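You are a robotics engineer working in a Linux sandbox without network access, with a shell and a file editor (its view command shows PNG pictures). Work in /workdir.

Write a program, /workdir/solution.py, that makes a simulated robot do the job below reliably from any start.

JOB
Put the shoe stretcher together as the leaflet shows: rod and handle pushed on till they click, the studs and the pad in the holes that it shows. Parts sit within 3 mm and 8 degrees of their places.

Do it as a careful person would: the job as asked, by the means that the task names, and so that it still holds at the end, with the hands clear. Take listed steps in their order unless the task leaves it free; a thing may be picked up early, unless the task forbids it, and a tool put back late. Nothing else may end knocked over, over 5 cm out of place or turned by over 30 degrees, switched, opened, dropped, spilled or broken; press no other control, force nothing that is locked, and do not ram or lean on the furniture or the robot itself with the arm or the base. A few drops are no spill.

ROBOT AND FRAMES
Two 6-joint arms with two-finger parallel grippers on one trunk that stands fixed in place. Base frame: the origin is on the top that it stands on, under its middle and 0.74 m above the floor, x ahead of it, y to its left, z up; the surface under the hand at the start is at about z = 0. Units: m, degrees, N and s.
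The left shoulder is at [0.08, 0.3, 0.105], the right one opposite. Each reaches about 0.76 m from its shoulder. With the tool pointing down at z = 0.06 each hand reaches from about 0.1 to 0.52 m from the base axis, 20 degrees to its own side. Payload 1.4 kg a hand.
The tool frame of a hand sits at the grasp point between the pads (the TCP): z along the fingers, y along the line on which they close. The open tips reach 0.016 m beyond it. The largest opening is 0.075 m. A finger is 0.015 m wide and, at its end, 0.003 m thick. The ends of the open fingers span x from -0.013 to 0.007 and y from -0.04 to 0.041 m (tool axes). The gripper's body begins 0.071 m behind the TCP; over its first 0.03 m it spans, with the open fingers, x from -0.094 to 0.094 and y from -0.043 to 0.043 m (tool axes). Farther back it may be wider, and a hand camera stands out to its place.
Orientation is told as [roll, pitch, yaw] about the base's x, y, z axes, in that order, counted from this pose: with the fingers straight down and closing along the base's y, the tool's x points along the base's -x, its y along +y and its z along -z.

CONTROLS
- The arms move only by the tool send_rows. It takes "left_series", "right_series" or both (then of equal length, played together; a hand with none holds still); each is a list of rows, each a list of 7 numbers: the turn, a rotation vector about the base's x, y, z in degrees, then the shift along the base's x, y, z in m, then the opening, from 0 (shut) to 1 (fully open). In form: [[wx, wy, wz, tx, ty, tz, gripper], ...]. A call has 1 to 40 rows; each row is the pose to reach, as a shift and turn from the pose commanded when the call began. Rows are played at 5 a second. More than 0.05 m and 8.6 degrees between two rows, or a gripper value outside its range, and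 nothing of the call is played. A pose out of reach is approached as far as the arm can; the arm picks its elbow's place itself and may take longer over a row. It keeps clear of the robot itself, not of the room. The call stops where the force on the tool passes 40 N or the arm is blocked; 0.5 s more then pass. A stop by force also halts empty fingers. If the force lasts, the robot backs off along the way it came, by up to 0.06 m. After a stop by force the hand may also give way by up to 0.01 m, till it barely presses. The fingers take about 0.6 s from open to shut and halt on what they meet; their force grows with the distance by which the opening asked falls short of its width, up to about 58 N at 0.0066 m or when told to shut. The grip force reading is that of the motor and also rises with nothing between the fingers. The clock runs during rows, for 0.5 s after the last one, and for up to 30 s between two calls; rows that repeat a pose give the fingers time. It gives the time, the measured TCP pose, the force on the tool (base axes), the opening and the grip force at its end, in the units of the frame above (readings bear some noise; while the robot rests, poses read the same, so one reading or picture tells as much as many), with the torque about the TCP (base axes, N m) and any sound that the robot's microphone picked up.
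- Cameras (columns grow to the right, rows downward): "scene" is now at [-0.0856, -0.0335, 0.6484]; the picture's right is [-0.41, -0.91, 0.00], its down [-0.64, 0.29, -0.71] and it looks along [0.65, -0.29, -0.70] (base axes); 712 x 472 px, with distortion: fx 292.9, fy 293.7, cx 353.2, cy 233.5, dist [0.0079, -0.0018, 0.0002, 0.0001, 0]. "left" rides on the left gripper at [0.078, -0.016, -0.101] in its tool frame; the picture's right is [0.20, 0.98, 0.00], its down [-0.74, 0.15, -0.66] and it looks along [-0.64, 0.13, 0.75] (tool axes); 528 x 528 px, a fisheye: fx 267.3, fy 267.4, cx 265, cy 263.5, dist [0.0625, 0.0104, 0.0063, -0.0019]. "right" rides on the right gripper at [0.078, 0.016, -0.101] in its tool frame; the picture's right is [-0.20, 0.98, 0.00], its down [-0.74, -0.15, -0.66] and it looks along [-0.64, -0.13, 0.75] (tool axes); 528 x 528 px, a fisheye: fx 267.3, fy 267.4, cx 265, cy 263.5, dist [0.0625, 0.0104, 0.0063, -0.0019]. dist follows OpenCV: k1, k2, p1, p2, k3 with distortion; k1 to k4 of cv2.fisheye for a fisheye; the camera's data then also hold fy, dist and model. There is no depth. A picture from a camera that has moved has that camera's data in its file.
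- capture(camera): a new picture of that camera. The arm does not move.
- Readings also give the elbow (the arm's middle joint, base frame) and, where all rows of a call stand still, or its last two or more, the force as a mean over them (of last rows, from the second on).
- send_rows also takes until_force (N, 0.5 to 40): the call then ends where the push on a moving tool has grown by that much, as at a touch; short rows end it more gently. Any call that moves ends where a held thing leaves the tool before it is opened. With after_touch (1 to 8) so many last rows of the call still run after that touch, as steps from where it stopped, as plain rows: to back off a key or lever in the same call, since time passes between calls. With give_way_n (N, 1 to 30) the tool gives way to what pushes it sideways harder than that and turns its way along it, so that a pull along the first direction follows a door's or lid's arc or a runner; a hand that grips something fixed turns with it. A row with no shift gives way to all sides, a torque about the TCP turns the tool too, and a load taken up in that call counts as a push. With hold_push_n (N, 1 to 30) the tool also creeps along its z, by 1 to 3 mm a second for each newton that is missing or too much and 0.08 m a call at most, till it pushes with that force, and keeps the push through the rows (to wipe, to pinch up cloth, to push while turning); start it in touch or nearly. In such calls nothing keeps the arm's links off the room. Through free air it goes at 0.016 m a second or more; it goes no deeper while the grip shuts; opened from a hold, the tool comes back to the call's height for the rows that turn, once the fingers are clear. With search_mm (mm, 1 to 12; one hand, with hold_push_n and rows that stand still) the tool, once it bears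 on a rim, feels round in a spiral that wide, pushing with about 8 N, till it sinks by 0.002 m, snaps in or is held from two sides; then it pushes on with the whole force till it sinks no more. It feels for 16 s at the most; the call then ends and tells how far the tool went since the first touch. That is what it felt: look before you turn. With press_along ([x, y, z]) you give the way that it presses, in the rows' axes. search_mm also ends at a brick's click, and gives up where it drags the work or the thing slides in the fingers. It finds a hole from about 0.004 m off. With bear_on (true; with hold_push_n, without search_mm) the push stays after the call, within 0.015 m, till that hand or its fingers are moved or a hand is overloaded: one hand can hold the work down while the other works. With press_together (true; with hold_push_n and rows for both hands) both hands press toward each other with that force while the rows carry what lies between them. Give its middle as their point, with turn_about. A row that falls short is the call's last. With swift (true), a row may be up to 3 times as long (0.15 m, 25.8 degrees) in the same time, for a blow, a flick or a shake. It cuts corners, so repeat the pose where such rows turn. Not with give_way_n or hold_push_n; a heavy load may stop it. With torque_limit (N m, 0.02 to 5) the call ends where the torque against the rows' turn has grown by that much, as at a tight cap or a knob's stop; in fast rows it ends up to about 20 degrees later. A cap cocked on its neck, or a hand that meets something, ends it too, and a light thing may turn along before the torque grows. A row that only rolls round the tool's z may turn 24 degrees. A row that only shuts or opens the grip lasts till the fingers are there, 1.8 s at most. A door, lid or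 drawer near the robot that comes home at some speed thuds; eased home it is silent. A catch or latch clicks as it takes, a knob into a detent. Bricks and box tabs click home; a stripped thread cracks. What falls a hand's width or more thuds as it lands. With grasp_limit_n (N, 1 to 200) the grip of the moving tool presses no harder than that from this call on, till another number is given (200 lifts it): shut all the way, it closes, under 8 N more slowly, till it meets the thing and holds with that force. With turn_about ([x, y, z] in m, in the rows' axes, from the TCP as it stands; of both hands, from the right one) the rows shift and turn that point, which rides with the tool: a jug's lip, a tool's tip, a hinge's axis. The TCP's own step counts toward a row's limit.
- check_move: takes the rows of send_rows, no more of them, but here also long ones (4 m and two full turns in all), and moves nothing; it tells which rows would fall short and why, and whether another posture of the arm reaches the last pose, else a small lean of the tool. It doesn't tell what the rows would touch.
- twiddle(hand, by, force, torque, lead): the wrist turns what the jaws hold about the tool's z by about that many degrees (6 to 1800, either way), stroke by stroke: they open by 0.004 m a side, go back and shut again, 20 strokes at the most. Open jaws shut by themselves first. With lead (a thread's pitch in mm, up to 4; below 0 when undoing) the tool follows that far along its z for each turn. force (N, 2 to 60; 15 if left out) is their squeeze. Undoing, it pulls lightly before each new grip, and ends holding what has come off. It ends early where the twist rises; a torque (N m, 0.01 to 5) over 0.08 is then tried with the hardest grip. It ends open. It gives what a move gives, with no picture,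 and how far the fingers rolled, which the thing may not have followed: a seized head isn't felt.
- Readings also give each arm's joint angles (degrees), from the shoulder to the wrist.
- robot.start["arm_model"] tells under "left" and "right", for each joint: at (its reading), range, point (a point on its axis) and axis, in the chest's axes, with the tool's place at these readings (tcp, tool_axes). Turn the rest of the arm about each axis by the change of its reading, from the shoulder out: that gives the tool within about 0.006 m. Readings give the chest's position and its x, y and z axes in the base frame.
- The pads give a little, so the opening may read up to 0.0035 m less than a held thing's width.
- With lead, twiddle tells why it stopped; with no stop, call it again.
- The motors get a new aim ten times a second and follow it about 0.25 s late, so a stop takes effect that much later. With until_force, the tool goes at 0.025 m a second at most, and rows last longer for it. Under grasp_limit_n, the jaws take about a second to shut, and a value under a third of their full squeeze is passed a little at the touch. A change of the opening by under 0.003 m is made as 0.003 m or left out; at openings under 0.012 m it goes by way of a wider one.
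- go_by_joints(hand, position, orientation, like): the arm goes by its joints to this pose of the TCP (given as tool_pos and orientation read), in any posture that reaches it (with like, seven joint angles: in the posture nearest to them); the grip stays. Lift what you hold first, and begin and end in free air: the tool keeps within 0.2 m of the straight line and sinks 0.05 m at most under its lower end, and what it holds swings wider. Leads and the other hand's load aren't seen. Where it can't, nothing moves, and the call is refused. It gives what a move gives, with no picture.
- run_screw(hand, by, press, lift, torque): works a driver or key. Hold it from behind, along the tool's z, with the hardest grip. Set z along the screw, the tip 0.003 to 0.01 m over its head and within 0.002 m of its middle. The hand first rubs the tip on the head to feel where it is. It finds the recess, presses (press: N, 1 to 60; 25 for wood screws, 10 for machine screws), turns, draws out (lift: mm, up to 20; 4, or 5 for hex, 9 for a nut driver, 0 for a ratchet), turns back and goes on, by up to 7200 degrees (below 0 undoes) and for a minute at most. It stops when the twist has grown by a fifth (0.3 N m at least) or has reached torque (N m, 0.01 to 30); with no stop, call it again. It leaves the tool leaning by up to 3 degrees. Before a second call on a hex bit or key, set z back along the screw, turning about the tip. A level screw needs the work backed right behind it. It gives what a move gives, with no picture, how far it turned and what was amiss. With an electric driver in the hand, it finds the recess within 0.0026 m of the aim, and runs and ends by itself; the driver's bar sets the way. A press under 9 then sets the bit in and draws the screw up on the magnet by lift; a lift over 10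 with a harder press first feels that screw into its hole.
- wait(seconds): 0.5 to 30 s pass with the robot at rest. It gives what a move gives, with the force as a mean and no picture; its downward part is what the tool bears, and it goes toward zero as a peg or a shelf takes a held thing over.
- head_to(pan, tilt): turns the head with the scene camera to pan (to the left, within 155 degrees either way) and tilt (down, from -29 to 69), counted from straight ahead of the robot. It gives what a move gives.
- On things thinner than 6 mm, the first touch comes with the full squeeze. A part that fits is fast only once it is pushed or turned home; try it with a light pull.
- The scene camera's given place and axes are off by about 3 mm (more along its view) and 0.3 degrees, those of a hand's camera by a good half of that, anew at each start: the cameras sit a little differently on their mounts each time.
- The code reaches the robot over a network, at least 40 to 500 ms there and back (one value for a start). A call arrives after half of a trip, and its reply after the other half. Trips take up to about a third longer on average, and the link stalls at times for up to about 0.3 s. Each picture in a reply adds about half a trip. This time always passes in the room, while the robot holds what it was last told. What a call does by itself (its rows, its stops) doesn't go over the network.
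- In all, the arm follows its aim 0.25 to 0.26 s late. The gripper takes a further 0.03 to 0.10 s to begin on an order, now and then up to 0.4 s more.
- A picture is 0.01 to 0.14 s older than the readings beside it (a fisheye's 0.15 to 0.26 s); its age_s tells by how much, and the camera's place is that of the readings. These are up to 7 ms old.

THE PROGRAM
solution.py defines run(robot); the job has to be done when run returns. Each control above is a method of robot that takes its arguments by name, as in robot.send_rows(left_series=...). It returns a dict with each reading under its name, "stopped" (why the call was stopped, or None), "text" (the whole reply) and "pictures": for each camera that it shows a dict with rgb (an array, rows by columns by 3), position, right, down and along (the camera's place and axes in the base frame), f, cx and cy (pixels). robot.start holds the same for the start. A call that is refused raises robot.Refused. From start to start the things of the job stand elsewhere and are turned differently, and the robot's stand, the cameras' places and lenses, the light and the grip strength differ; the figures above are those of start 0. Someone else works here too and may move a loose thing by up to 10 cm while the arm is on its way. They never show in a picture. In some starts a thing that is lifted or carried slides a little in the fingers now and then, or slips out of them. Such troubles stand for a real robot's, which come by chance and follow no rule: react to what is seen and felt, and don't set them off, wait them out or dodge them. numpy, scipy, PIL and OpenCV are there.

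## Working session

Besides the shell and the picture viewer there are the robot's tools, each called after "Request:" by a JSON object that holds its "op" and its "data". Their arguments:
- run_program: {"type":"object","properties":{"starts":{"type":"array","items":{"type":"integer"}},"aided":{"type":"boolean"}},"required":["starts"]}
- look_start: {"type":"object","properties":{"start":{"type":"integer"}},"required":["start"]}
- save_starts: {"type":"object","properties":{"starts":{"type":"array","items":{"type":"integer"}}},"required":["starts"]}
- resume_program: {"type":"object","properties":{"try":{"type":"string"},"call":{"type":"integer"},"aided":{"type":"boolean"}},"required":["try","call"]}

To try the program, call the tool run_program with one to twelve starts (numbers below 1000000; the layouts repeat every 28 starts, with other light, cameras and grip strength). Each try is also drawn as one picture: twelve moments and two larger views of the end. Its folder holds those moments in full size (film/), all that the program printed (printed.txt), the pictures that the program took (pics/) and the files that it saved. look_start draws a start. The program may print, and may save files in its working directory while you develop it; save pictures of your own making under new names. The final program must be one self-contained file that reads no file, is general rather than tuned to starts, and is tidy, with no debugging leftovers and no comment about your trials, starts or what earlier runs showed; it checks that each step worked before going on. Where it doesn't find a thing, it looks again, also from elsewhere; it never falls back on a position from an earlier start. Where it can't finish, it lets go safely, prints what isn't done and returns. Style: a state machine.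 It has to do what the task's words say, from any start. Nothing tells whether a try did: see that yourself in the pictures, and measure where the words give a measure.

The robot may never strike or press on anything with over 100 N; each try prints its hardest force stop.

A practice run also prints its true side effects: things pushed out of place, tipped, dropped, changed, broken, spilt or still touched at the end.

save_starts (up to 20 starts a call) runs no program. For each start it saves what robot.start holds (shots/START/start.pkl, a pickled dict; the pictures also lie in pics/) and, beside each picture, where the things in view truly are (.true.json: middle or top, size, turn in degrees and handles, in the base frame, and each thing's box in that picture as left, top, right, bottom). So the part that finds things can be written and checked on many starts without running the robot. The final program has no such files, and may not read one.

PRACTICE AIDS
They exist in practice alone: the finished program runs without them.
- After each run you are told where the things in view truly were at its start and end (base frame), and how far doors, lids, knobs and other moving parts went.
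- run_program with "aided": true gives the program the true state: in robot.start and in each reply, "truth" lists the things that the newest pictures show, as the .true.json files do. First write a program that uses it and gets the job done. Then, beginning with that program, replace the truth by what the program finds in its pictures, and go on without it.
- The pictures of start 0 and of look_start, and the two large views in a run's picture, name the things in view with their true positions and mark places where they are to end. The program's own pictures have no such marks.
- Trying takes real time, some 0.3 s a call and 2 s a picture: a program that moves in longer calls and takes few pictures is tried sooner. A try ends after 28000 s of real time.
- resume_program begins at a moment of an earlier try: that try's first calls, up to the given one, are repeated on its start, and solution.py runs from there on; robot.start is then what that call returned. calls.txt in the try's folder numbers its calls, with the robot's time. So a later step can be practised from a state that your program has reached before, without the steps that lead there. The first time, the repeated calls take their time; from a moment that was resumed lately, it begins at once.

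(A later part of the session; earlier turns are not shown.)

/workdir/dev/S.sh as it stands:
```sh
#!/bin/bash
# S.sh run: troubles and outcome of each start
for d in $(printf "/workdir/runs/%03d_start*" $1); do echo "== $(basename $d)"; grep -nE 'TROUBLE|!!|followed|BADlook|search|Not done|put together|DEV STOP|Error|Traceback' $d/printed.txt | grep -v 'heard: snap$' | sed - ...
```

Request:
{"op": "run_program", "data": {"starts": [31857,61019,62001,63004,64006,65015,66008,67024], "aided": true}}

```text
start 31857: the program ran to its end; ended at 768 s after 371 calls; force stops 0; side effects: none; picture: runs/041_start31857/film.png
truly, at the start (base frame, m): stretcher toe block middle [0.377, -0.181, 0.031], turned 127.0 degrees; length spacer middle [0.482, -0.475, 0.035], turned -44.0 degrees; stretcher heel block middle [0.663, -0.477, 0.032], turned 145.0 degrees; bunion stud middle [0.183, -0.216, 0.032], turned -44.0 degrees; bunion stud middle [0.218, -0.249, 0.032], turned -44.0 degrees; bunion stud middle [0.252, -0.282, 0.032], turned -44.0 degrees; instep pad middle [0.243, -0.19, 0.032], turned -44.0 degrees; stretcher rod middle [0.374, -0.371, 0.033], turned -134.0 degrees; stretcher handle middle [0.574, -0.529, 0.034], turned 137.0 degrees; shoe stretcher project board middle [0.454, -0.31, 0.005], turned -44.0 degrees; parts rack middle [0.391, -0.374, 0.021], turned -44.0 degrees; shoe stretcher leaflet middle [0.668, -0.12, 0.133], turned -44.0 degrees
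truly, at the end (base frame, m): stretcher toe block middle [0.372, -0.17, 0.031], turned 134.0 degrees; length spacer middle [0.444, -0.242, 0.032], turned -45.0 degrees; stretcher heel block middle [0.477, -0.276, 0.032], turned -45.0 degrees; bunion stud middle [0.39, -0.164, 0.043], turned 60.0 degrees; bunion stud middle [0.349, -0.17, 0.039], turned -91.0 degrees; bunion stud middle [0.355, -0.128, 0.036], turned -60.0 degrees; instep pad middle [0.397, -0.195, 0.049], turned 164.0 degrees; stretcher handle middle [0.51, -0.309, 0.033], turned -138.0 degrees; parts rack middle [0.392, -0.374, 0.021], turned -44.0 degrees; shoe stretcher project board middle [0.453, -0.31, 0.005], turned -44.0 degrees
 pad err[1.5 -0.3 -0.1] toe err[0.6 -0.2 0. ] miss[-1.1 -0.4 -35.6]
  look 134 [346] r board 0.71/101 pad 0.95/61 | pad err[1.5 -0.3 -0.1] toe err[0.7 -0.2 0. ] miss[0.5 0.4 -17.4]
  look 135 [348] r board 0.70/100 pad 0.96/67 | pad err[1.5 -0.3 -0.1] toe err[0.7 -0.2 0. ] miss[-0.3 -0.6 -0.6]
  look 136 [351] r board 0.73/197 pad 1.00/46 | pad err[1. -0.8 0.4] toe err[0.7 -0.2 0. ]
   closed 26.8 for 27.4
MAKE_ROOM pad [call 351, 1217 s, clock 726]
LINE_UP pad [call 351, 1217 s, clock 726]
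  look 137 [354] r stud1 0.72/32 pad 1.00/46 | pad err[1.2 0. -0.2] toe err[0.8 -0.2 0. ] off[43.1 -0.3 2.3] tilt[-0.5 0.6] toe@[-80.4 42.6] -1.5 bias[-0. -0.1 0.1 -0.2 0. 0.1]
  look 138 [356] r pad 1.00/46 | pad err[1.5 -0.3 0.3] toe err[0.6 -0.3 0. ] off[23.6 0.1 -0.3] tilt[-0. -0.] toe@[-80.6 42.6] -1.4 bias[-0. -0.1 0.1 -0.1 0.1 0.1]
  look 139 [358] r pad 1.00/46 | pad err[0.6 -0.7 -0.3] toe err[0.2 -0.3 0. ] off[18. -1.7 0.2] tilt[0.3 -0.1] toe@[-80.9 42.6] -1.4 bias[-0. -0. 0. -0.2 0. 0. ]
  look 140 [360] r pad 1.00/46 | pad err[0.4 -0.5 0.2] toe err[0.2 -0.3 0. ] off[17.5 -0.2 0.3] tilt[-0.1 -0.1] toe@[-81. 42.6] -1.4 bias[-0. -0. -0. -0.1 0.1 0.1]
ENGAGE pad [call 360, 1244 s, clock 746]
  look 141 [362] r pad 1.00/47 | pad err[1. -0.1 0.6] toe err[0.6 -0.2 0. ] off[1. 0.2 0.2] tilt[-0. 0.4] toe@[-80.6 42.4] -1.5 bias[-0. -0. -0. -0.1 0.1 0.1]
SEAT pad [call 362, 1254 s, clock 751]
   exert r 4deg [-2.1 -0.5 -0.7] F [12.9 -0.4  0.6]
   exert r 0deg [2.  0.4 1. ] F [-1.3 -1.7  1.1]
  look 142 [365] r pad 1.00/48 | pad err[0.9 0. 0.7] toe err[0.4 -0.1 0. ] off[1. 0.3 0.1] tilt[-0. 0.6] toe@[-80.7 42.4] -1.5 bias[-0. -0. -0. -0.1 0.1 0.1]
LET_GO pad [call 365, 1261 s, clock 754]
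CHECK pad [call 367, 1265 s, clock 759]
  look 143 [368] r stud1 0.73/33 pad 0.98/56 | pad err[1. -0.1 0.5] toe err[0.4 -0.1 0. ] off[0.8 0.1 0. ] tilt[0.9 0. ] toe@[-80.8 42.5] -1.4 bias[-0. -0. -0. -0.1 0.1 0.1]
CHOOSE pad [call 368, 1267 s, clock 759]
INSPECT toe [call 368, 1267 s, clock 759]
  look 144 [370] r toe 0.97/132
   final {'rod': [-0.0003, -0.0001, -0.0001], 'spacer': [0.0005, -0.0001, -0.0007], 'heel': [0.0007, -0.0002, 0.0004], 'handle': [0.0, 0.0001, -0.0], 'stud1': [0.0003, -0.0001, 0.0003], 'stud2': [0.0004, -0.0, -0.0002], 'stud3': [0.0005, 0.0002, 0.0005], 'pad': [0.0007, 0.0001, 0.0]}
RETURN_BOARD toe [call 370, 1271 s, clock 763]
   drawn 0 [([0.453, -0.31, 0.005], -44.0)] [ 454.8 -310.6]
FINISH toe [call 370, 1271 s, clock 763]
The shoe stretcher is put together.

start 61019: the program ran to its end; ended at 1002 s after 472 calls; force stops 0; side effects: none; picture: runs/041_start61019/film.png
truly, at the start (base frame, m): stretcher toe block middle [0.349, 0.075, 0.031], turned 165.0 degrees; length spacer middle [0.611, -0.095, 0.035], turned -7.0 degrees; stretcher heel block middle [0.781, 0.065, 0.032], turned -136.0 degrees; bunion stud middle [0.216, -0.071, 0.032], turned -7.0 degrees; bunion stud middle [0.263, -0.077, 0.032], turned -7.0 degrees; bunion stud middle [0.311, -0.082, 0.032], turned -7.0 degrees; instep pad middle [0.247, -0.014, 0.032], turned -7.0 degrees; stretcher rod middle [0.462, -0.079, 0.033], turned -97.0 degrees; stretcher handle middle [0.716, -0.083, 0.034], turned 167.0 degrees; shoe stretcher leaflet middle [0.539, 0.339, 0.133], turned 2.0 degrees; parts rack middle [0.477, -0.071, 0.021], turned -7.0 degrees; shoe stretcher project board middle [0.488, 0.019, 0.005], turned -7.0 degrees
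truly, at the end (base frame, m): stretcher toe block middle [0.34, 0.073, 0.031], turned 168.0 degrees; length spacer middle [0.44, 0.054, 0.032], turned -11.0 degrees; stretcher heel block middle [0.487, 0.045, 0.032], turned -11.0 degrees; bunion stud middle [0.352, 0.088, 0.043], turned -72.0 degrees; bunion stud middle [0.321, 0.06, 0.039], turned -25.0 degrees; bunion stud middle [0.303, 0.098, 0.036], turned 168.0 degrees; instep pad middle [0.375, 0.066, 0.049], turned 169.0 degrees; stretcher handle middle [0.532, 0.036, 0.033], turned -109.0 degrees; shoe stretcher leaflet middle [0.539, 0.339, 0.133], turned 2.0 degrees
l board 0.49/198 pad 1.00/55 | pad err[4.5 -0.8 0.6] toe err[4.2 -1.1 0. ] off[0.9 -0.2 -0.1] tilt[-0.3 0. ] toe@[-76.6 34.4] -4.7 bias[0. -0.1 -0. 0.1 0.1 0.3]
CHOOSE pad [call 433, 1444 s, clock 917]
INSPECT toe [call 433, 1444 s, clock 917]
  look 160 [435] l toe 1.00/99
   final {'rod': [-0.0003, -0.0, -0.0001], 'spacer': [0.0005, 0.0, -0.0007], 'heel': [0.0005, 0.0, 0.0003], 'handle': [0.0, 0.0, 0.0001], 'stud1': [0.0005, 0.0003, -0.0002], 'stud2': [0.0001, 0.0003, -0.0001], 'stud3': [0.0004, -0.0001, 0.0001], 'pad': [0.0008, -0.0002, 0.0]}
RETURN_BOARD toe [call 435, 1448 s, clock 921]
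  look 161 [438] l
  look 162 [440] l handle 0.73/30
  look 163 [444] r
  look 164 [446] r
   tips z 0.0057 0.0084   exert l 24deg [ -0.8 -12.4   0.4] F [-5.6 24.5  3. ] r 22deg [-0.2 12.8  2.5] F [ -6.7 -24.8   0.4]
   tips z 0.0058 0.0085   exert l 24deg [0.4 0.  0.1] F [-7.4 22.5  2.6] r 22deg [0.5 0.  0.2] F [ -5.4 -24.6   0.8]
   tips z 0.0063 0.0088   exert l 24deg [ 0.3 -0.1  0.4] F [-8.7 24.6  3.2] r 21deg [ 0.6 -0.   0.3] F [ -8.3 -25.1   1. ]
   tips z 0.0065 0.009   exert l 23deg [ 0.4 -0.2  0.2] F [-9.9 23.9  2.2] r 23deg [ 0.4 -0.1  0.2] F [ -7.1 -24.1   1.6]
   tips z 0.0065 0.009   exert l 23deg [ 0.6 -0.   0. ] F [-9.3 23.8  1.4] r 24deg [ 0.7 -0.  -0. ] F [ -7.5 -24.6  -0.2]
   tips z 0.0071 0.0097   exert l 23deg [12.3 -1.7  0.2] F [-6.5 22.6 -1.3] r 26deg [10.1 -1.6  0.4] F [ -7.7 -24.2  -2.9]
   tips z 0.0072 0.0098   exert l 23deg [11.5 -0.2  0. ] F [-6.3 22.8 -2.5] r 26deg [11.5 -0.  -0. ] F [ -6.8 -24.4  -2. ]
   tips z 0.0075 0.0097   exert l 23deg [11.9 -0.4  0.2] F [-7.4 22.2 -2. ] r 25deg [12.5  0.5 -0.1] F [ -5.7 -23.3  -4.5]
   tips z 0.0072 0.0097   exert l 23deg [14.8 -1.6 -0.4] F [-7.4 21.1 -2.4] r 25deg [13.  -1.3 -0.1] F [ -7.5 -23.4  -3.3]
   tips z 0.0075 0.0097   exert l 23deg [14.7 -1.3  0.2] F [-10.   21.3  -3.7] r 24deg [15.1 -0.9 -0. ] F [ -7.8 -23.5  -3.5]
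   tips z 0.0075 0.0097   exert l 23deg [15.7  0.3 -0. ] F [-6.2 21.7 -4.6] r 24deg [16.8  1.  -0. ] F [ -7.2 -23.3  -4.3]
   tips z 0.0074 0.0096   exert l 23deg [16.9 -0.9 -0.1] F [-7.7 21.7 -3.5] r 23deg [16.3 -0.3 -0.2] F [ -7.3 -23.6  -3.6]
   tips z 0.0062 0.0068   exert l 0deg [-0.2  8.2 -1.1] F [-0.5  0.3 -0.5] r 0deg [-0.7 -8.3 -2.6] F [ 2.3  0.3 -0.1]
  look 165 [465] s board 0.62/146 toe 0.89/57
  look 166 [466] l
  look 167 [467] r
   drawn 2 [([0.486, 0.017, 0.005], -6.0)] [490.1  15.1]
FINISH toe [call 467, 1516 s, clock 979]
The shoe stretcher is put together.

start 62001: the program ran to its end; ended at 759 s after 364 calls; force stops 0; side effects: none; picture: runs/041_start62001/film.png
truly, at the start (base frame, m): stretcher toe block middle [0.392, -0.19, 0.031], turned 128.0 degrees; length spacer middle [0.495, -0.484, 0.035], turned -44.0 degrees; stretcher heel block middle [0.687, -0.411, 0.032], turned 152.0 degrees; bunion stud middle [0.198, -0.223, 0.032], turned -44.0 degrees; bunion stud middle [0.232, -0.257, 0.032], turned -44.0 degrees; bunion stud middle [0.266, -0.291, 0.032], turned -44.0 degrees; instep pad middle [0.257, -0.198, 0.032], turned -44.0 degrees; stretcher rod middle [0.387, -0.38, 0.033], turned -134.0 degrees; stretcher handle middle [0.586, -0.54, 0.034], turned 130.0 degrees; parts rack middle [0.404, -0.384, 0.021], turned -44.0 degrees; shoe stretcher project board middle [0.467, -0.319, 0.005], turned -44.0 degrees
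truly, at the end (base frame, m): stretcher toe block middle [0.378, -0.194, 0.031], turned 143.0 degrees; length spacer middle [0.461, -0.254, 0.032], turned -36.0 degrees; stretcher heel block middle [0.5, -0.282, 0.032], turned -36.0 degrees; bunion stud middle [0.396, -0.186, 0.043], turned 99.0 degrees; bunion stud middle [0.356, -0.199, 0.039], turned -24.0 degrees; bunion stud middle [0.355, -0.157, 0.036], turned -54.0 degrees; instep pad middle [0.407, -0.215, 0.049], turned 143.0 degrees; stretcher handle middle [0.538, -0.309, 0.033], turned -129.0 degrees; parts rack middle [0.404, -0.384, 0.021], turned -44.0 degrees; shoe stretcher project board middle [0.467, -0.319, 0.005], turned -44.0 degrees
 at [-115.7   32.7] yaw 42
MAKE_ROOM pad [call 334, 1129 s, clock 698]
TAKE pad [call 334, 1129 s, clock 698]
  look 129 [337] r pad 0.94/48 | pad err[1.3 -0.8 -0.1] toe err[2.3 -0.8 0. ] miss[1.9 -2.1 -62.7]
  look 130 [339] r pad 0.96/55 | pad err[1.4 -0.8 -0.1] toe err[2.4 -0.8 0. ] miss[-0.3 0.1 -35.7]
  look 131 [341] r pad 1.00/60 | pad err[1.4 -0.8 -0.1] toe err[2.3 -0.8 0. ] miss[-0.1 0.2 -17.7]
  look 132 [343] r pad 0.97/66 | pad err[1.4 -0.8 -0.1] toe err[2.3 -0.8 0. ] miss[-0.3 -1.3 -0.2]
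  look 133 [346] r pad 1.00/47 | pad err[1.6 -0.7 0.5] toe err[2.4 -0.8 0. ]
   closed 26.6 for 27.4
MAKE_ROOM pad [call 346, 1152 s, clock 720]
LINE_UP pad [call 346, 1152 s, clock 720]
  look 134 [349] r pad 1.00/47 | pad err[1.8 -0.7 0.2] toe err[2.5 -0.9 0. ] off[44.5 -0.2 3. ] tilt[-0.4 0.5] toe@[-76.1 38.7] 8.6 bias[-0.1 -0. -0.1 0. 0. 0. ]
  look 135 [351] r pad 1.00/47 | pad err[1.6 -0.8 0.3] toe err[2.4 -0.8 0. ] off[23.7 -1. -1. ] tilt[0.2 0.1] toe@[-76.3 38.7] 8.6 bias[-0.1 -0.1 -0.1 0.1 -0.1 0.1]
  look 136 [353] r pad 1.00/47 | pad err[1.2 -0.6 0.6] toe err[2.2 -0.8 0. ] off[17.9 -0. -0.3] tilt[0. -0.1] toe@[-76.4 38.7] 8.6 bias[-0.1 -0.1 0. 0.1 -0. 0. ]
ENGAGE pad [call 353, 1172 s, clock 737]
  look 137 [355] r pad 1.00/47 | pad err[2. -0.4 0.7] toe err[2.7 -0.9 0. ] off[1. -0.3 0.3] tilt[-0.2 0.1] toe@[-75.9 38.7] 8.5 bias[-0.1 -0.1 0. 0.1 -0. 0. ]
SEAT pad [call 355, 1181 s, clock 742]
   exert r 4deg [-2.  -0.2 -0.2] F [13.  -1.9  1.6]
   exert r 0deg [2.3 0.7 1.1] F [-0.7 -1.5  2. ]
  look 138 [358] r pad 1.00/47 | pad err[1.9 -1. 0. ] toe err[2.1 -0.7 0. ] off[1.4 -0.2 0.3] tilt[-0.2 0. ] toe@[-76.5 38.7] 8.6 bias[-0.1 -0.1 0. 0.1 -0. 0. ]
LET_GO pad [call 358, 1186 s, clock 746]
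CHECK pad [call 360, 1190 s, clock 750]
  look 139 [361] r pad 1.00/55 | pad err[1.6 -0.9 0.5] toe err[1.6 -0.6 0. ] off[0.8 -0.3 0.2] tilt[-0.5 0. ] toe@[-77. 38.7] 8.6 bias[-0.1 -0.1 0. 0.1 -0. 0. ]
CHOOSE pad [call 361, 1192 s, clock 750]
INSPECT toe [call 361, 1192 s, clock 750]
  look 140 [363] r toe 0.99/129
   final {'rod': [-0.0004, 0.0, 0.0], 'spacer': [0.0003, -0.0, -0.0005], 'heel': [0.001, 0.0001, 0.0003], 'handle': [-0.0, 0.0, 0.0], 'stud1': [0.0007, -0.0001, 0.0003], 'stud2': [0.0005, 0.0002, -0.0002], 'stud3': [0.0008, -0.0, -0.0002], 'pad': [0.0007, -0.0003, 0.0002]}
RETURN_BOARD toe [call 363, 1196 s, clock 754]
   drawn 0 [([0.467, -0.319, 0.005], -44.0)] [ 468.1 -321.4]
FINISH toe [call 363, 1196 s, clock 754]
The shoe stretcher is put together.

start 63004: the program ran to its end; ended at 1348 s after 579 calls; force stops 0; side effects: none; picture: runs/041_start63004/film.png
truly, at the start (base frame, m): stretcher toe block middle [0.356, 0.09, 0.031], turned 172.0 degrees; length spacer middle [0.635, -0.049, 0.035], turned 0.0 degrees; stretcher heel block middle [0.724, 0.117, 0.032], turned -45.0 degrees; bunion stud middle [0.24, -0.07, 0.032], turned 0.0 degrees; bunion stud middle [0.288, -0.07, 0.032], turned 0.0 degrees; bunion stud middle [0.336, -0.07, 0.032], turned 0.0 degrees; instep pad middle [0.265, -0.01, 0.032], turned 0.0 degrees; stretcher rod middle [0.485, -0.049, 0.033], turned -90.0 degrees; stretcher handle middle [0.739, -0.025, 0.034], turned 174.0 degrees; shoe stretcher leaflet middle [0.438, 0.337, 0.133], turned -2.0 degrees; parts rack middle [0.5, -0.04, 0.021], turned 0.0 degrees; shoe stretcher project board middle [0.5, 0.05, 0.005], turned 0.0 degrees
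truly, at the end (base frame, m): stretcher toe block middle [0.354, 0.088, 0.031], turned -177.0 degrees; length spacer middle [0.456, 0.093, 0.032], turned 3.0 degrees; stretcher heel block middle [0.505, 0.095, 0.032], turned 2.0 degrees; bunion stud middle [0.362, 0.106, 0.043], turned -57.0 degrees; bunion stud middle [0.339, 0.07, 0.039], turned 36.0 degrees; bunion stud middle [0.313, 0.103, 0.036], turned 174.0 degrees; instep pad middle [0.391, 0.09, 0.049], turned -27.0 degrees; stretcher handle middle [0.55, 0.098, 0.033], turned 100.0 degrees; shoe stretcher leaflet middle [0.438, 0.337, 0.133], turned -2.0 degrees
 | pad err[-1.3 0.6 1.4] toe err[-1.2 0.1 0. ] off[1.8 -0.2 -0. ] tilt[-0.9 -0. ] toe@[-77.3 40.8] 1.5 bias[-0.1 -0.2 0. -0.1 0. 0.1]
CHOOSE pad [call 541, 1820 s, clock 1267]
INSPECT toe [call 541, 1820 s, clock 1267]
  look 198 [543] l toe 0.99/100
   final {'rod': [-0.0004, -0.0001, -0.0002], 'spacer': [0.0009, -0.0001, -0.0007], 'heel': [0.0009, 0.0, 0.0005], 'handle': [0.0, -0.0002, 0.0], 'stud1': [0.0004, 0.0004, -0.0001], 'stud2': [0.0002, -0.0002, 0.0002], 'stud3': [0.0004, 0.0001, 0.0003], 'pad': [0.001, -0.0001, -0.0001]}
RETURN_BOARD toe [call 543, 1824 s, clock 1270]
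  look 199 [546] l
  look 200 [548] l heel 0.70/54
  look 201 [552] r
  look 202 [554] r
   tips z 0.0053 0.0066   exert l 24deg [ -0.7 -13.3   0.8] F [-4.3 24.1  0.3] r 23deg [ 0.9 14.8  2.8] F [ -5.  -23.6  -0. ]
   tips z 0.0055 0.0068   exert l 24deg [ 0.4 -0.   0.2] F [-6.3 24.9 -0.5] r 23deg [ 0.5 -0.2  0.2] F [ -6.9 -25.2  -0.8]
   tips z 0.0054 0.0068   exert l 23deg [ 0.5 -0.  -0.1] F [-7.1 24.3  0.2] r 22deg [ 0.5 -0.2  0.1] F [ -7.2 -23.8  -0.5]
   tips z 0.0055 0.007   exert l 23deg [ 0.5 -0.1  0.2] F [-9.  23.7  0.6] r 21deg [ 0.5 -0.2  0.2] F [ -9.6 -24.1  -0.5]
   tips z 0.0057 0.0076   exert l 23deg [ 9.5 -1.4 -0. ] F [-6.8 22.7 -2.2] r 23deg [ 9.1 -0.8  0.4] F [ -7.5 -22.4  -3.2]
   tips z 0.0062 0.0075   exert l 23deg [ 9.4 -0.3  0.5] F [-8.3 22.5 -1.1] r 23deg [ 9.2 -0.2 -0.1] F [ -7.7 -23.5  -1.7]
   tips z 0.0063 0.0074   exert l 23deg [10.   0.1 -0. ] F [-6.9 22.  -2.9] r 23deg [ 9.9  0.4 -0.2] F [ -8.4 -24.1  -2.5]
   tips z 0.0064 0.0077   exert l 23deg [13.  -0.1  0.1] F [-6.9 22.1 -3. ] r 22deg [12.5  0.6  0.2] F [ -7.1 -22.6  -3.8]
   tips z 0.0065 0.0078   exert l 23deg [15.  -0.2  0. ] F [-5.9 22.5 -3.5] r 22deg [15.9  0.2  0. ] F [ -7.5 -23.3  -3.5]
   tips z 0.0065 0.0073   exert l 23deg [15.3 -1.   0. ] F [-6.3 21.3 -2.8] r 22deg [15.  -0.1 -0.5] F [-11.1 -25.1  -4.3]
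   tips z 0.0064 0.0079   exert l 23deg [14.7 -0.1 -0.1] F [-7.4 21.2 -4.2] r 22deg [14.8  0.6  0.5] F [ -8.3 -22.7  -3.3]
   tips z 0.0068 0.0077   exert l 23deg [15.8 -0.1  0.3] F [-6.5 20.8 -3.6] r 22deg [15.7  0.9 -0.2] F [ -7.4 -23.5  -3.7]
   tips z 0.0052 0.0051   exert l 0deg [-0.6  8.4 -1.5] F [2.4 1.2 0.1] r 0deg [-1.5 -9.6 -2.5] F [ 1.9 -1.1  0.9]
  look 203 [573] s board 0.72/138 toe 0.93/58
  look 204 [574] l rack 0.72/40
  look 205 [575] r
   drawn -8 [([0.508, 0.053, 0.005], 1.0)] [507.8  53.1]
FINISH toe [call 575, 1884 s, clock 1329]
The shoe stretcher is put together.

start 64006: the program ran to its end; ended at 732 s after 298 calls; force stops 1, the hardest at 40 N; side effects: none; picture: runs/041_start64006/film.png
truly, at the start (base frame, m): stretcher toe block middle [0.379, -0.19, 0.031], turned 126.0 degrees; length spacer middle [0.471, -0.488, 0.035], turned -46.0 degrees; stretcher heel block middle [0.693, -0.44, 0.032], turned 127.0 degrees; bunion stud middle [0.183, -0.217, 0.032], turned -46.0 degrees; bunion stud middle [0.216, -0.251, 0.032], turned -46.0 degrees; bunion stud middle [0.25, -0.286, 0.032], turned -46.0 degrees; instep pad middle [0.244, -0.193, 0.032], turned -46.0 degrees; stretcher rod middle [0.368, -0.38, 0.033], turned -136.0 degrees; stretcher handle middle [0.561, -0.546, 0.034], turned 128.0 degrees; parts rack middle [0.385, -0.384, 0.021], turned -46.0 degrees; shoe stretcher project board middle [0.45, -0.322, 0.005], turned -46.0 degrees
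truly, at the end (base frame, m): stretcher toe block middle [0.348, -0.124, 0.031], turned 115.0 degrees; length spacer middle [0.395, -0.223, 0.032], turned -65.0 degrees; stretcher heel block middle [0.607, -0.426, 0.035], turned 110.0 degrees; bunion stud middle [0.176, -0.111, 0.032], turned -56.0 degrees; bunion stud middle [0.204, -0.15, 0.032], turned -53.0 degrees; bunion stud middle [0.234, -0.188, 0.032], turned -53.0 degrees; instep pad middle [0.24, -0.095, 0.032], turned -54.0 degrees; stretcher rod middle [0.402, -0.239, 0.033], turned -155.0 degrees; stretcher handle middle [0.513, -0.489, 0.034], turned 130.0 degrees; shoe stretcher project board middle [0.392, -0.261, 0.005], turned -47.0 degrees; parts rack middle [0.356, -0.302, 0.021], turned -53.0 degrees; shoe stretcher leaflet middle [0.642, -0.108, 0.133], turned -45.0 degrees
8 heel 0.64/97 | heel err[-0.2 3. 1. ] toe err[15.2 33.9 -0. ] miss[-9.7 -9.4 4.4]
   followed heel [-0.1  0.1 -5.5  1.9 -2.2 -0. ]
  look 109 [280] r board 0.48/118 heel 0.90/96 | heel err[1.5 2.7 0.9] toe err[15.2 34. -0. ] miss[-11.3 -7.1 2.8]
  TROUBLE the right hand doesn't get to the heel
   closed 72.2 for 54.5
RECOVER heel [call 280, 1143 s, clock 674]
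CHOOSE heel [call 281, 1146 s, clock 679]
PLAN heel [call 281, 1146 s, clock 679]
   plan cost 22.7
      right c 0.8 g 1.7 [27.2  0.  11. ] tilt 40 q [-16  49  59  41 -23 -35] at [263.2  35.7] yaw 168
      right c 0.5 g 1.7 [27.2  0.  11. ] tilt 40 q [-12  41  70  58 -37 -77] at [153.1  44.5] yaw -150
      right c 1.8 g 4.2 [24.  0. 12.] tilt 28 q [ 11  52  55  68  30 -56] at [153.1  44.5] yaw -150
      right c 0.7 g 4.2 [24.  0. 12.] tilt 28 q [   8   25  102   28   16 -106] at [136.1  56.6] yaw -105
      right c 0.8 g 0.5 [27.2  0.  11. ] tilt 50 q [10 39 77 55 50 72] at [136.1  56.6] yaw -105
      right c 0.6 g 0.5 [27.2  0.  11. ] tilt 40 q [  14   40   84   50   41 -104] at [122.9   3.7] yaw 75
      right c 0.1 g 0.0 [20.  0.  2.] tilt 20 q [ -5  37  73  52  -6 -28] at [122.9   3.7] yaw 75
      right c 0.1 g 0.0 [20.  0.  2.] tilt 20 q [13 29 85 61 20 65] at [-18.5  29. ] yaw -2
MAKE_ROOM heel [call 281, 1161 s, clock 679]
TAKE heel [call 281, 1161 s, clock 679]
   followed heel [-0.   0.   2.   2.6  0.   0. ]
  look 110 [284] r board 0.35/141 heel 0.68/63 | heel err[0.8 4. 0.9] toe err[15. 34.6 -0. ] miss[-9.2 -3.6 -51. ]
  look 111 [286] r board 0.45/143 heel 0.71/59 | heel err[0.6 3.7 0.9] toe err[15. 35. -0.] miss[-10.4 -8.7 -32.8]
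  look 112 [288] r board 0.57/114 heel 0.71/66 | heel err[0.8 3.4 0.9] toe err[15. 35.2 -0. ] miss[-11.1 -9. -14.5]
  look 113 [290] r board 0.55/117 heel 0.74/90 | heel err[0.3 4. 0.9] toe err[15.1 35.3 -0. ] miss[-11.8 -8.7 0.9]
   followed handle [-0.  -0.   0.5 -0.3 -0.   0. ]
  look 114 [292] r board 0.54/117 heel 0.82/96 | heel err[0.4 3.8 0.9] toe err[15.1 35.2 -0. ] miss[-12.9 -9.2 2.3]
  look 115 [294] r board 0.53/117 heel 0.82/91 | heel err[0.1 3. 0.9] toe err[15.2 35.2 -0. ] miss[-13.7 -9.5 1.1]
  look 116 [296] r board 0.55/117 heel 0.87/90 | heel err[0.2 3. 0.8] toe err[15.2 35.2 -0. ] miss[-10.5 -8.3 3.1]
  look 117 [298] r board 0.53/118 heel 0.88/82 | heel err[0.2 3. 0.8] toe err[15.2 35.2 -0. ] miss[-14.5 -9.4 0.2]
  TROUBLE the right hand doesn't get to the heel
   closed 72.2 for 54.5
RECOVER heel [call 298, 1217 s, clock 732]
DEV STOP

start 65015: the program ran to its end; ended at 1394 s after 611 calls; force stops 0; side effects: none; picture: runs/041_start65015/film.png
truly, at the start (base frame, m): stretcher toe block middle [0.256, 0.09, 0.031], turned 172.0 degrees; length spacer middle [0.535, -0.049, 0.035], turned 0.0 degrees; stretcher heel block middle [0.673, 0.111, 0.032], turned 158.0 degrees; bunion stud middle [0.14, -0.07, 0.032], turned 0.0 degrees; bunion stud middle [0.188, -0.07, 0.032], turned 0.0 degrees; bunion stud middle [0.236, -0.07, 0.032], turned 0.0 degrees; instep pad middle [0.165, -0.01, 0.032], turned 0.0 degrees; stretcher rod middle [0.385, -0.049, 0.033], turned -90.0 degrees; stretcher handle middle [0.639, -0.025, 0.034], turned 174.0 degrees; shoe stretcher leaflet middle [0.388, 0.343, 0.133], turned -3.0 degrees; shoe stretcher project board middle [0.4, 0.05, 0.005], turned 0.0 degrees; parts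 rack middle [0.4, -0.04, 0.021], turned 0.0 degrees
truly, at the end (base frame, m): stretcher toe block middle [0.243, 0.086, 0.031], turned -177.0 degrees; length spacer middle [0.345, 0.092, 0.032], turned 4.0 degrees; stretcher heel block middle [0.393, 0.095, 0.032], turned 3.0 degrees; bunion stud middle [0.251, 0.103, 0.043], turned -68.0 degrees; bunion stud middle [0.228, 0.068, 0.039], turned -164.0 degrees; bunion stud middle [0.202, 0.1, 0.036], turned 140.0 degrees; instep pad middle [0.279, 0.088, 0.049], turned 93.0 degrees; stretcher handle middle [0.439, 0.098, 0.033], turned 103.0 degrees; shoe stretcher leaflet middle [0.388, 0.343, 0.133], turned -3.0 degrees
 board 0.72/74 pad 0.98/60 | pad err[-1. -1.4 -0.2] toe err[-1.7 -1.1 0. ] miss[1. -0.2 -17.7]
  look 207 [587] l pad 0.92/66 | pad err[-1.1 -1.4 -0.2] toe err[-1.7 -1.1 0. ] miss[-0.8 -0.3 0. ]
  look 208 [590] l board 0.63/81 pad 1.00/50 | pad err[-0.8 -1.2 -0.2] toe err[-1.7 -1. 0. ]
   closed 26.9 for 27.4
MAKE_ROOM pad [call 590, 2015 s, clock 1342]
LINE_UP pad [call 590, 2015 s, clock 1342]
  look 209 [592] l board 0.60/126 pad 1.00/50 | pad err[-1.6 -0.1 0.6] toe err[-1.6 -0.9 0. ] off[49.9 -3.5 2.2] tilt[0.9 0.8] toe@[-80.3 40.6] 3.7 bias[-0. -0.3 0.1 -0. 0.1 0.1]
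  look 210 [594] l board 0.50/111 pad 1.00/50 | pad err[-1.6 -0.7 0.2] toe err[-1.6 -0.9 0. ] off[23.6 0.9 0.8] tilt[-0.3 -0.2] toe@[-80.3 40.7] 3.6 bias[0.1 -0.3 0.1 -0.3 0.1 0.3]
  look 211 [596] l board 0.47/199 pad 1.00/50 | pad err[-1.6 -0.2 1. ] toe err[-2.1 -0.9 0. ] off[18.3 0.3 -0.7] tilt[-0. 0.1] toe@[-80.8 40.7] 3.7 bias[0.2 -0.3 0.1 -0.3 0.2 0.3]
ENGAGE pad [call 596, 2030 s, clock 1355]
  look 212 [598] l board 0.49/188 pad 0.98/50 | pad err[-1.8 -1.1 0.8] toe err[-1.8 -0.9 0. ] off[13.1 -1.6 -0.1] tilt[1.6 0.7] toe@[-80.5 40.8] 3.7 bias[0.2 -0.3 0.1 -0.3 0.2 0.3]
  look 213 [601] l board 0.60/148 pad 0.96/50 | pad err[-1.5 -1.1 1. ] toe err[-1. -1. -0.] off[1.3 -0.5 0.3] tilt[0.7 0.6] toe@[-80.7 40.8] 3.7 bias[0.2 -0.3 0.1 -0.3 0.2 0.3]
SEAT pad [call 601, 2055 s, clock 1373]
   exert l 3deg [-1.8  1.7 -0.7] F [19.1  0.7  0.4]
   exert l 0deg [ 1.5 -0.9 -0. ] F [3.  1.5 2.5]
  look 214 [604] l board 0.60/146 pad 0.98/50 | pad err[-0.9 -1. 0.9] toe err[-0.5 -1. -0. ] off[1.3 -0.4 0.3] tilt[1. 0.7] toe@[-80.1 40.8] 3.7 bias[0.2 -0.3 0.1 -0.3 0.2 0.3]
LET_GO pad [call 604, 2061 s, clock 1376]
CHECK pad [call 606, 2065 s, clock 1380]
  look 215 [607] l board 0.61/122 pad 1.00/54 | pad err[-0.7 -0.5 0.4] toe err[-0.5 -0.9 0. ] off[0.7 0. 0. ] tilt[0.2 0. ] toe@[-80.2 40.9] 3.7 bias[0.2 -0.3 0.1 -0.3 0.2 0.3]
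CHOOSE pad [call 607, 2066 s, clock 1380]
INSPECT toe [call 607, 2066 s, clock 1380]
  look 216 [609] l toe 0.99/99
   final {'rod': [-0.0006, -0.0, -0.0001], 'spacer': [0.0012, -0.0003, -0.0004], 'heel': [0.0007, -0.0002, 0.0005], 'handle': [-0.0, 0.0, 0.0], 'stud1': [0.0003, 0.0001, -0.0001], 'stud2': [0.0001, 0.0002, 0.0002], 'stud3': [0.0004, -0.0002, 0.0001], 'pad': [0.0006, -0.0001, 0.0002]}
RETURN_BOARD toe [call 609, 2070 s, clock 1384]
   drawn 0 [([0.399, 0.05, 0.005], 0.0)] [398.8  49.7]
FINISH toe [call 609, 2070 s, clock 1384]
The shoe stretcher is put together.

start 66008: the program ran to its end; ended at 1208 s after 533 calls; force stops 0; side effects: none; picture: runs/041_start66008/film.png
truly, at the start (base frame, m): stretcher toe block middle [0.356, 0.09, 0.031], turned 171.0 degrees; length spacer middle [0.635, -0.049, 0.035], turned 0.0 degrees; stretcher heel block middle [0.735, 0.09, 0.032], turned 0.0 degrees; bunion stud middle [0.24, -0.07, 0.032], turned 0.0 degrees; bunion stud middle [0.288, -0.07, 0.032], turned 0.0 degrees; bunion stud middle [0.336, -0.07, 0.032], turned 0.0 degrees; instep pad middle [0.265, -0.01, 0.032], turned 0.0 degrees; stretcher rod middle [0.485, -0.049, 0.033], turned -90.0 degrees; stretcher handle middle [0.739, -0.025, 0.034], turned 174.0 degrees; shoe stretcher leaflet middle [0.544, 0.334, 0.133], turned 2.0 degrees; shoe stretcher project board middle [0.5, 0.05, 0.005], turned 0.0 degrees; parts rack middle [0.5, -0.04, 0.021], turned 0.0 degrees
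truly, at the end (base frame, m): stretcher toe block middle [0.341, 0.09, 0.031], turned 177.0 degrees; length spacer middle [0.444, 0.085, 0.032], turned -3.0 degrees; stretcher heel block middle [0.491, 0.082, 0.032], turned -3.0 degrees; bunion stud middle [0.352, 0.106, 0.043], turned -62.0 degrees; bunion stud middle [0.325, 0.074, 0.039], turned -165.0 degrees; bunion stud middle [0.302, 0.109, 0.036], turned -63.0 degrees; instep pad middle [0.378, 0.088, 0.049], turned 179.0 degrees; stretcher handle middle [0.537, 0.081, 0.033], turned -95.0 degrees; shoe stretcher leaflet middle [0.542, 0.343, 0.133], turned -1.0 degrees
3]
   exert l 3deg [-0.8  0.3 -0.8] F [15.7 -0.7 -0.6]
   exert l 0deg [ 0.8 -0.9  1.4] F [ 0.8 -1.5 -2.2]
  look 179 [495] l board 0.66/157 pad 1.00/42 | pad err[0.7 -2.8 0.9] toe err[0.5 -2.7 0. ] off[1.2 -0.6 -0.3] tilt[0.2 0.6] toe@[-81.9 38.7] -2.8 bias[-0. 0.1 -0.2 -0. 0. -0. ]
LET_GO pad [call 495, 1682 s, clock 1126]
CHECK pad [call 497, 1687 s, clock 1130]
  look 180 [498] l board 0.52/198 pad 1.00/55 left 0.72/94 | pad err[0.6 -2.5 1.4] toe err[0.6 -2.8 0. ] off[1.7 -0.1 -0. ] tilt[-0.5 0. ] toe@[-81.8 38.5] -2.9 bias[-0. 0.1 -0.2 -0. 0. -0. ]
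CHOOSE pad [call 498, 1689 s, clock 1130]
INSPECT toe [call 498, 1689 s, clock 1130]
  look 181 [500] l toe 0.99/99
   final {'rod': [-0.0007, -0.0001, -0.0001], 'spacer': [0.0015, 0.0001, -0.0007], 'heel': [0.0014, 0.0001, 0.0], 'handle': [0.0, 0.0, 0.0001], 'stud1': [0.0008, 0.0002, -0.0001], 'stud2': [0.0005, 0.0001, 0.0001], 'stud3': [0.0006, -0.0003, -0.0002], 'pad': [0.001, -0.0001, -0.0]}
RETURN_BOARD toe [call 500, 1693 s, clock 1134]
  look 182 [503] l
  look 183 [505] l
  look 184 [509] r
  look 185 [511] r
   tips z 0.0042 0.0056   exert l 24deg [  0.1 -14.3   1. ] F [-4.1 23.4 -0.3] r 23deg [ 2.4 14.7  1.6] F [ -3.5 -23.8   0.4]
   tips z 0.0043 0.0055   exert l 24deg [0.5 0.  0.1] F [-5.8 23.7 -2.6] r 22deg [ 0.5 -0.1 -0. ] F [ -4.4 -24.2   0.1]
   tips z 0.0043 0.006   exert l 24deg [ 0.5  0.1 -0. ] F [-7.3 22.3 -0.5] r 22deg [0.8 0.1 0.5] F [ -3.5 -21.6   1.7]
   tips z 0.0044 0.0059   exert l 23deg [0.5 0.1 0.1] F [-8.8 23.8 -0.8] r 21deg [ 0.4 -0.2 -0. ] F [ -9.  -22.5  -0.9]
   tips z 0.0051 0.0066   exert l 23deg [17.2 -1.6  0.4] F [-3.5 22.8 -2.7] r 23deg [16.3 -1.   0.3] F [ -8.2 -24.   -1.1]
   tips z 0.0052 0.0064   exert l 23deg [17.3 -0.9 -0. ] F [-7.5 22.6 -2.7] r 23deg [16.9 -0.4 -0.1] F [ -9.3 -24.7  -2.9]
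   tips z 0.0054 0.0063   exert l 23deg [19.2 -0.7  0.2] F [-7.3 21.9 -3.6] r 22deg [18.6  0.2 -0.2] F [ -8.2 -23.5  -2.7]
   tips z 0.0055 0.0063   exert l 23deg [17.9 -1.1  0.1] F [-7.  23.  -3.6] r 22deg [17.7 -0.3 -0. ] F [ -8.5 -22.7  -2.5]
   tips z 0.0056 0.006   exert l 23deg [18.9  0.   0.2] F [-7.7 21.9 -4.4] r 21deg [19.2  1.2 -0.2] F [ -8.9 -24.4  -2.3]
   tips z 0.0043 0.0037   exert l 0deg [-1.1  8.3 -1.2] F [-0.7  1.5 -0.3] r 0deg [-1.  -8.7 -2.2] F [4.1 0.3 0.7]
  look 186 [527] s toe 1.00/74
  look 187 [528] l
  look 188 [529] r
   drawn 2 [([0.498, 0.048, 0.005], 0.0)] [499.6  45.4]
FINISH toe [call 529, 1758 s, clock 1191]
The shoe stretcher is put together.

start 67024: the program ran to its end; ended at 1044 s after 464 calls; force stops 0; side effects: none; picture: runs/041_start67024/film.png
truly, at the start (base frame, m): stretcher toe block middle [0.256, 0.09, 0.031], turned 173.0 degrees; length spacer middle [0.535, -0.049, 0.035], turned 0.0 degrees; stretcher heel block middle [0.684, 0.166, 0.032], turned 76.0 degrees; bunion stud middle [0.14, -0.07, 0.032], turned 0.0 degrees; bunion stud middle [0.188, -0.07, 0.032], turned 0.0 degrees; bunion stud middle [0.236, -0.07, 0.032], turned 0.0 degrees; instep pad middle [0.165, -0.01, 0.032], turned 0.0 degrees; stretcher rod middle [0.385, -0.049, 0.033], turned -90.0 degrees; stretcher handle middle [0.639, -0.025, 0.034], turned -179.0 degrees; shoe stretcher leaflet middle [0.402, 0.342, 0.133], turned -2.0 degrees; shoe stretcher project board middle [0.4, 0.05, 0.005], turned 0.0 degrees; parts rack middle [0.4, -0.04, 0.021], turned 0.0 degrees
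truly, at the end (base frame, m): stretcher toe block middle [0.248, 0.088, 0.031], turned -176.0 degrees; length spacer middle [0.35, 0.096, 0.032], turned 5.0 degrees; stretcher heel block middle [0.397, 0.1, 0.032], turned 4.0 degrees; bunion stud middle [0.256, 0.105, 0.043], turned -64.0 degrees; bunion stud middle [0.233, 0.07, 0.039], turned -10.0 degrees; bunion stud middle [0.206, 0.101, 0.036], turned -55.0 degrees; instep pad middle [0.284, 0.091, 0.049], turned -12.0 degrees; stretcher handle middle [0.443, 0.104, 0.033], turned 104.0 degrees; shoe stretcher leaflet middle [0.402, 0.342, 0.133], turned -2.0 degrees
pad err[6.6 -2.9 -0.3] toe err[7.2 -2.4 0. ] miss[1.9 0.5 -53.6]
  look 157 [439] l pad 0.93/54 | pad err[6.7 -2.9 -0.2] toe err[7.3 -2.5 0. ] miss[0.6 0.5 -35.1]
  look 158 [441] l pad 1.00/60 | pad err[6.7 -3. -0.2] toe err[7.3 -2.5 0. ] miss[-0.6 -0.1 -18.1]
  look 159 [443] l pad 0.97/65 | pad err[6.6 -3. -0.2] toe err[7.3 -2.6 0. ] miss[-0.7 -0.7 -0.2]
  look 160 [446] l pad 1.00/44 | pad err[7.5 -1.8 0.6] toe err[7.3 -2.5 0. ]
   closed 26.5 for 27.4
MAKE_ROOM pad [call 446, 1546 s, clock 1005]
LINE_UP pad [call 446, 1546 s, clock 1005]
  look 161 [448] l board 0.61/123 pad 1.00/44 | pad err[7.1 -1.9 -0.3] toe err[7.3 -2.3 0. ] off[45. -0.4 1.2] tilt[0.6 0.3] toe@[-75.8 44.2] 4.7 bias[0. 0. -0.1 -0. 0.1 -0. ]
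  look 162 [450] l board 0.58/104 pad 1.00/44 | pad err[6.8 -1.8 -0.4] toe err[6.8 -2.1 0. ] off[23.9 0.4 -1.1] tilt[0.1 -0. ] toe@[-76.4 44.3] 4.6 bias[-0.1 0. -0.2 0.2 0. -0.2]
  look 163 [452] l board 0.56/103 pad 1.00/44 | pad err[6.5 -2.6 -0.3] toe err[6.6 -2.1 0. ] off[18. 0.7 -0.2] tilt[-0. -0.1] toe@[-76.6 44.4] 4.7 bias[-0.1 0. -0.2 0.1 -0. -0.1]
ENGAGE pad [call 452, 1561 s, clock 1016]
  look 164 [454] l board 0.59/152 heel 0.70/23 pad 0.98/44 | pad err[6.2 -2.3 0.5] toe err[6.5 -2.2 0. ] off[0.8 -0.1 0.1] tilt[-0.2 0.6] toe@[-76.7 44.5] 4.8 bias[-0.1 0. -0.2 0.1 -0. -0.1]
SEAT pad [call 454, 1569 s, clock 1022]
   exert l 4deg [-1.2  0.8 -1.5] F [14.6  0.4 -0.2]
   exert l 0deg [ 1.1 -1.   1.4] F [0.5 0.6 1.1]
  look 165 [457] l board 0.60/151 heel 0.62/24 pad 1.00/44 | pad err[6.4 -2.4 0.4] toe err[6.4 -2.2 0. ] off[0.7 -0.1 -0.2] tilt[-0.3 1. ] toe@[-76.8 44.5] 4.8 bias[-0.1 0. -0.2 0.1 -0. -0.1]
LET_GO pad [call 457, 1575 s, clock 1025]
CHECK pad [call 459, 1578 s, clock 1029]
  look 166 [460] l board 0.61/119 spacer 0.70/10 pad 1.00/55 | pad err[6.8 -2.3 0.8] toe err[6.9 -2.2 0. ] off[1.1 -0. 0. ] tilt[0. 0.] toe@[-76.2 44.5] 4.8 bias[-0.1 0. -0.2 0.1 -0. -0.1]
CHOOSE pad [call 460, 1579 s, clock 1029]
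INSPECT toe [call 460, 1579 s, clock 1029]
  look 167 [462] l toe 0.99/132
   final {'rod': [-0.0008, -0.0, -0.0002], 'spacer': [0.0006, -0.0003, -0.0007], 'heel': [0.0009, -0.0001, 0.0005], 'handle': [0.0, -0.0002, 0.0], 'stud1': [0.0004, -0.0001, 0.0001], 'stud2': [0.0001, 0.0001, 0.0001], 'stud3': [0.0004, -0.0002, -0.0001], 'pad': [0.0007, -0.0, 0.0]}
RETURN_BOARD toe [call 462, 1583 s, clock 1033]
   drawn 0 [([0.4, 0.05, 0.005], 0.0)] [407.3  47.8]
FINISH toe [call 462, 1583 s, clock 1033]
The shoe stretcher is put together.
```

```bash
cd /workdir; dev/S.sh 41 190 22 | grep -v 'held thing left'
```

```text
== 041_start31857
13:  search heel True err[1.8 2.5 -0.1] 7 [13] r | rod err[2.9 2.1 -0.5] 
38:   followed rod [-0.7  2.8  0.5 -1.2 -1.   3.3]
64:   followed toe [-0.   0.   2.7 -0.7  1.7  0. ]
128:   followed heel [ 0.1 -0.8 -0.1  2.3 -0.1  2.6]
184:   followed heel [-0.4 -0.9  0.   3.   0.1  4.9]
364:The shoe stretcher is put together.
heel staged 2; FINISH toe [call 370, 1271 s, clock 763]
== 041_start61019
14:  search heel True err[5.8 -0.9 0.2] 7 [16] l spacer 0.73/15 | rod err[3.7 0.6 -0. ] 
129:   followed heel [-0.2 -0.  -6.7  3.7 -4.1 -0.1]
131:  TROUBLE the left hand can't reach its goal
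162:   followed heel [-1.2 -0.4 -1.3  1.8 -0.3 -2.3]
190:   followed heel [ 0.7  0.8  0.3 -0.1  0.   2.5]
215:   followed heel [ 0.1 -1.8  0.1  2.   0.2  1.8]
333:   followed pad [ 0.   0.  -0.2  0.3 -0.7 -0. ]
423:The shoe stretcher is put together.
heel staged 2; FINISH toe [call 467, 1516 s, clock 979]
== 041_start62001
12:  search heel True err[1.9 1.1 -0. ] 7 [13] r spacer 0.67/12 | rod err[2.8 1.9 -0.5] 
33:   followed rod [-1.2 -0.6  1.2  1.4  0.2  7.3]
34:   followed spacer [ 0.   0.  -6.1  0.2  1.2  0.1]
37:   followed rod [-0.  -1.   0.9  1.5  0.2  7. ]
101:   followed toe [-0.   0.  10.8  1.6  3.2 -0. ]
168:   followed stud1 [-0.1 -0.2  0.9  5.3  0.4 -0.1]
169:   followed stud2 [-0.1 -0.1 -0.8  5.5  0.7 -0. ]
170:   followed pad [ 0.   0.   2.1  6.5 -0.1 -0. ]
185:   followed heel [-0.1  3.1  0.2  1.4  0.2 -0.1]
189:   followed heel [-0.2 -1.9 -0.   0.   0.   0.5]
192:   followed heel [ 0.4 -2.  -0.1  0.2 -0.1  2.2]
252:   followed stud3 [-0.  -0.1  1.   6.8 -0.   0. ]
362:The shoe stretcher is put together.
heel staged 2; FINISH toe [call 363, 1196 s, clock 754]
== 041_start63004
14:  search heel True err[1. 1. 0.2] 7 [16] l | rod err[1. 1.1 0.1] 
163:   followed heel [-0.7 -3.3 -0.7 -0.  -0.2 -0.3]
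204:  search heel True err[0.1 -0.7 0.4] 89 [254] l heel 0.00/47 handle 0.74/19 | heel err[0.1 -0.7 0.4] 
220:   followed heel [0.  3.  0.5 1.5 0.  1.8]
359:   followed pad [ 0.   0.  -0.6 -0.3 -1.4 -0. ]
368:  search stud2 False err[-1.3 0.6 26. ] 158 [448] l LOST['stud2'] | stud2 err[-1.3 0.6 26. ] 
370:  search stud2 True err[-3. 2.8 4.2] 160 [450] l stud2 0.00/28 | stud2 err[-3. 2.8 4.2] 
379:  TROUBLE the stud2 is not where it was
386:  search stud2 False err[-0.6 0.1 2.8] 164 [461] r LOST['stud2'] | stud2 err[-0.6 0.1 2.8] 
388:  search stud2 True err[-0.3 0.5 0. ] 166 [463] r stud2 0.36/25 | stud2 err[-0.3 0.5 0. ] 
492:The shoe stretcher is put together.
spacer staged 1; heel staged 1; handle staged 1; FINISH toe [call 575, 1884 s, clock 1329]
== 041_start64006
12:  search heel True err[4.4 2. -0.3] 7 [14] r | rod err[4.8 0.8 -0.5] 
33:   followed rod [ 0.8  0.3 -0.4  1.  -0.2  0.8]
54:   [65] send_rows !! left hand out of reach, approached as far as the arm can: row 2 (row 2: the arm would meet the other arm; short by 0.007 m and 1.0 degrees)
55:  TROUBLE the arms are in each other's way
57:   followed toe [-0.  -0.  -1.2 -9.6 -1.3  0. ]
60:   [67] send_rows !! stopped in row 1 (left hand): the force on the tool passed its limit at 40 N (the readings are from after the stop); the commanded pose is now the measured one
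61:  TROUBLE stopped in row 1 (left hand): the force on the tool passed its limit at 40 N (the readings are from after the stop); the commanded pose is now the measured one
116:   followed toe [ 0.  -0.   0.7 30.4 -2.   0. ]
122:   followed toe [  0.   -0.   -0.3 -10.    0.5   0. ]
137:  TROUBLE the heel is not where it was
155:   followed heel [ 0.1  0.  -1.5  1.   0.7 -0. ]
157:   followed heel [ 0.  -0.   2.9 -1.5 -0.2 -0. ]
200:  search heel False err[-82.1 -66.1 161.4] 79 [201] r heel 0.00/89 LOST['heel'] | heel err[-82.1 -66.1 161.4] 
202:  search heel False err[-82.1 -66.1 161.4] 81 [203] r LOST['heel'] | heel err[-82.1 -66.1 161.4] 
204:  search heel False err[-82.1 -66.2 161.4] 83 [205] r LOST['heel'] | heel err[-82.1 -66.2 161.4] 
206:  search heel False err[-82.1 -66.1 161.4] 85 [207] r heel 0.00/25 LOST['heel'] | heel err[-82.1 -66.1 161.4] 
208:  search heel False err[-82.1 -65.9 161.4] 87 [209] r heel 0.00/45 LOST['heel'] | heel err[-82.1 -65.9 161.4] 
210:  search heel False err[-82.1 -65.9 161.3] 89 [211] r LOST['heel'] | heel err[-82.1 -65.9 161.3] 
212:  search heel True err[12.1 7.3 -3. ] 91 [213] r heel 0.00/73 | heel err[12.1 7.3 -3. ] 
217:   followed heel [-0.1  0.  17.3 14.5 -3.2  0.1]
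spacer engages 2; heel staged 1; DEV STOP
== 041_start65015
14:  search heel True err[0.6 3.1 -0.1] 7 [17] l spacer 0.68/19 | rod err[1.1 0.5 0.1] 
31:   followed rod [ 0.1 -0.5  0.1 -0.2 -0.1  1.2]
36:   followed rod [-4.4 -6.8 -1.2 -0.7 -0.3  1.2]
38:  TROUBLE the right hand can't reach its goal
73:  TROUBLE the toe is not where it was
80:  search toe False err[3.9 1.2 0. ] 29 [85] l toe 0.45/73 heel 0.72/32 rod 0.94/65 LOST['toe'] | rod err[-0.8 0.6 -0.3]  off[2.5 1.2 -0. ] tilt[3.1 -3.4]
82:  search toe True err[-1.2 -0.6 0. ] 31 [87] l toe 0.34/102 heel 0.73/11 rod 0.94/32 | rod err[-1. 0.7 -0.4]  off[7.4 0.6 -0. ] tilt[0.6 -3.5]
89:   followed toe [-0.  -0.   2.  13.8  1.2  0. ]
90:   followed heel [-0.  -0.  -6.4 -1.2 -2.9  0. ]
212:   followed heel [-1.1 -3.6  0.5  0.1 -0.2 -5.6]
249:   followed heel [-0.3 -1.6 -0.3  0.2 -0.1  0.1]
283:   followed handle [-0.6 -0.6 -0.8 -2.4  0.6 -3.7]
310:  TROUBLE the handle is not where it was
317:  search handle False err[-0.4 -0.2 -0.6] 128 [367] r rod 0.71/34 handle 0.30/10 LOST['handle'] | handle err[-0.4 -0.2 -0.6] 
319:  search handle False err[-0.4 -0.2 -0.5] 130 [369] r toe 0.61/104 heel 0.67/86 LOST['handle'] | handle err[-0.4 -0.2 -0.5] 
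345:   followed handle [ 4.   0.5  2.2 -0.2  0.9  0.1]
426:  TROUBLE the fingers did not close on the stud2
521:The shoe stretcher is put together.
stud1 engages 2; rod engages 2; spacer staged 1; heel staged 2; handle staged 1; FINISH toe [call 609, 2070 s, clock 1384]
== 041_start66008
14:  search heel True err[3. -0.1 0.5] 7 [15] l | rod err[1.7 -1.3 -0.1] 
64:  TROUBLE something keeps the rod from being lined up
222:   followed heel [ 1.9  2.2  0.1  0.  -0.1 -0.5]
442:The shoe stretcher is put together.
spacer staged 1; heel staged 1; handle staged 1; FINISH toe [call 529, 1758 s, clock 1191]
== 041_start67024
14:  search heel True err[8.3 -0.8 0.2] 7 [15] l | rod err[6.5 -1.3 0.3] 
21:   followed rod [ 0.   0.  -4.5  5.1  2.4  0. ]
36:   followed rod [-1.2 -8.7 -1.  -0.8 -0.2  0.8]
74:   followed toe [ 0.  -0.  -0.   7.2  0.6  0. ]
189:   followed heel [-0.6  3.9  0.   2.8 -0.3  4.4]
407:The shoe stretcher is put together.
spacer staged 1; heel staged 1; handle staged 1; FINISH toe [call 462, 1583 s, clock 1033]
```

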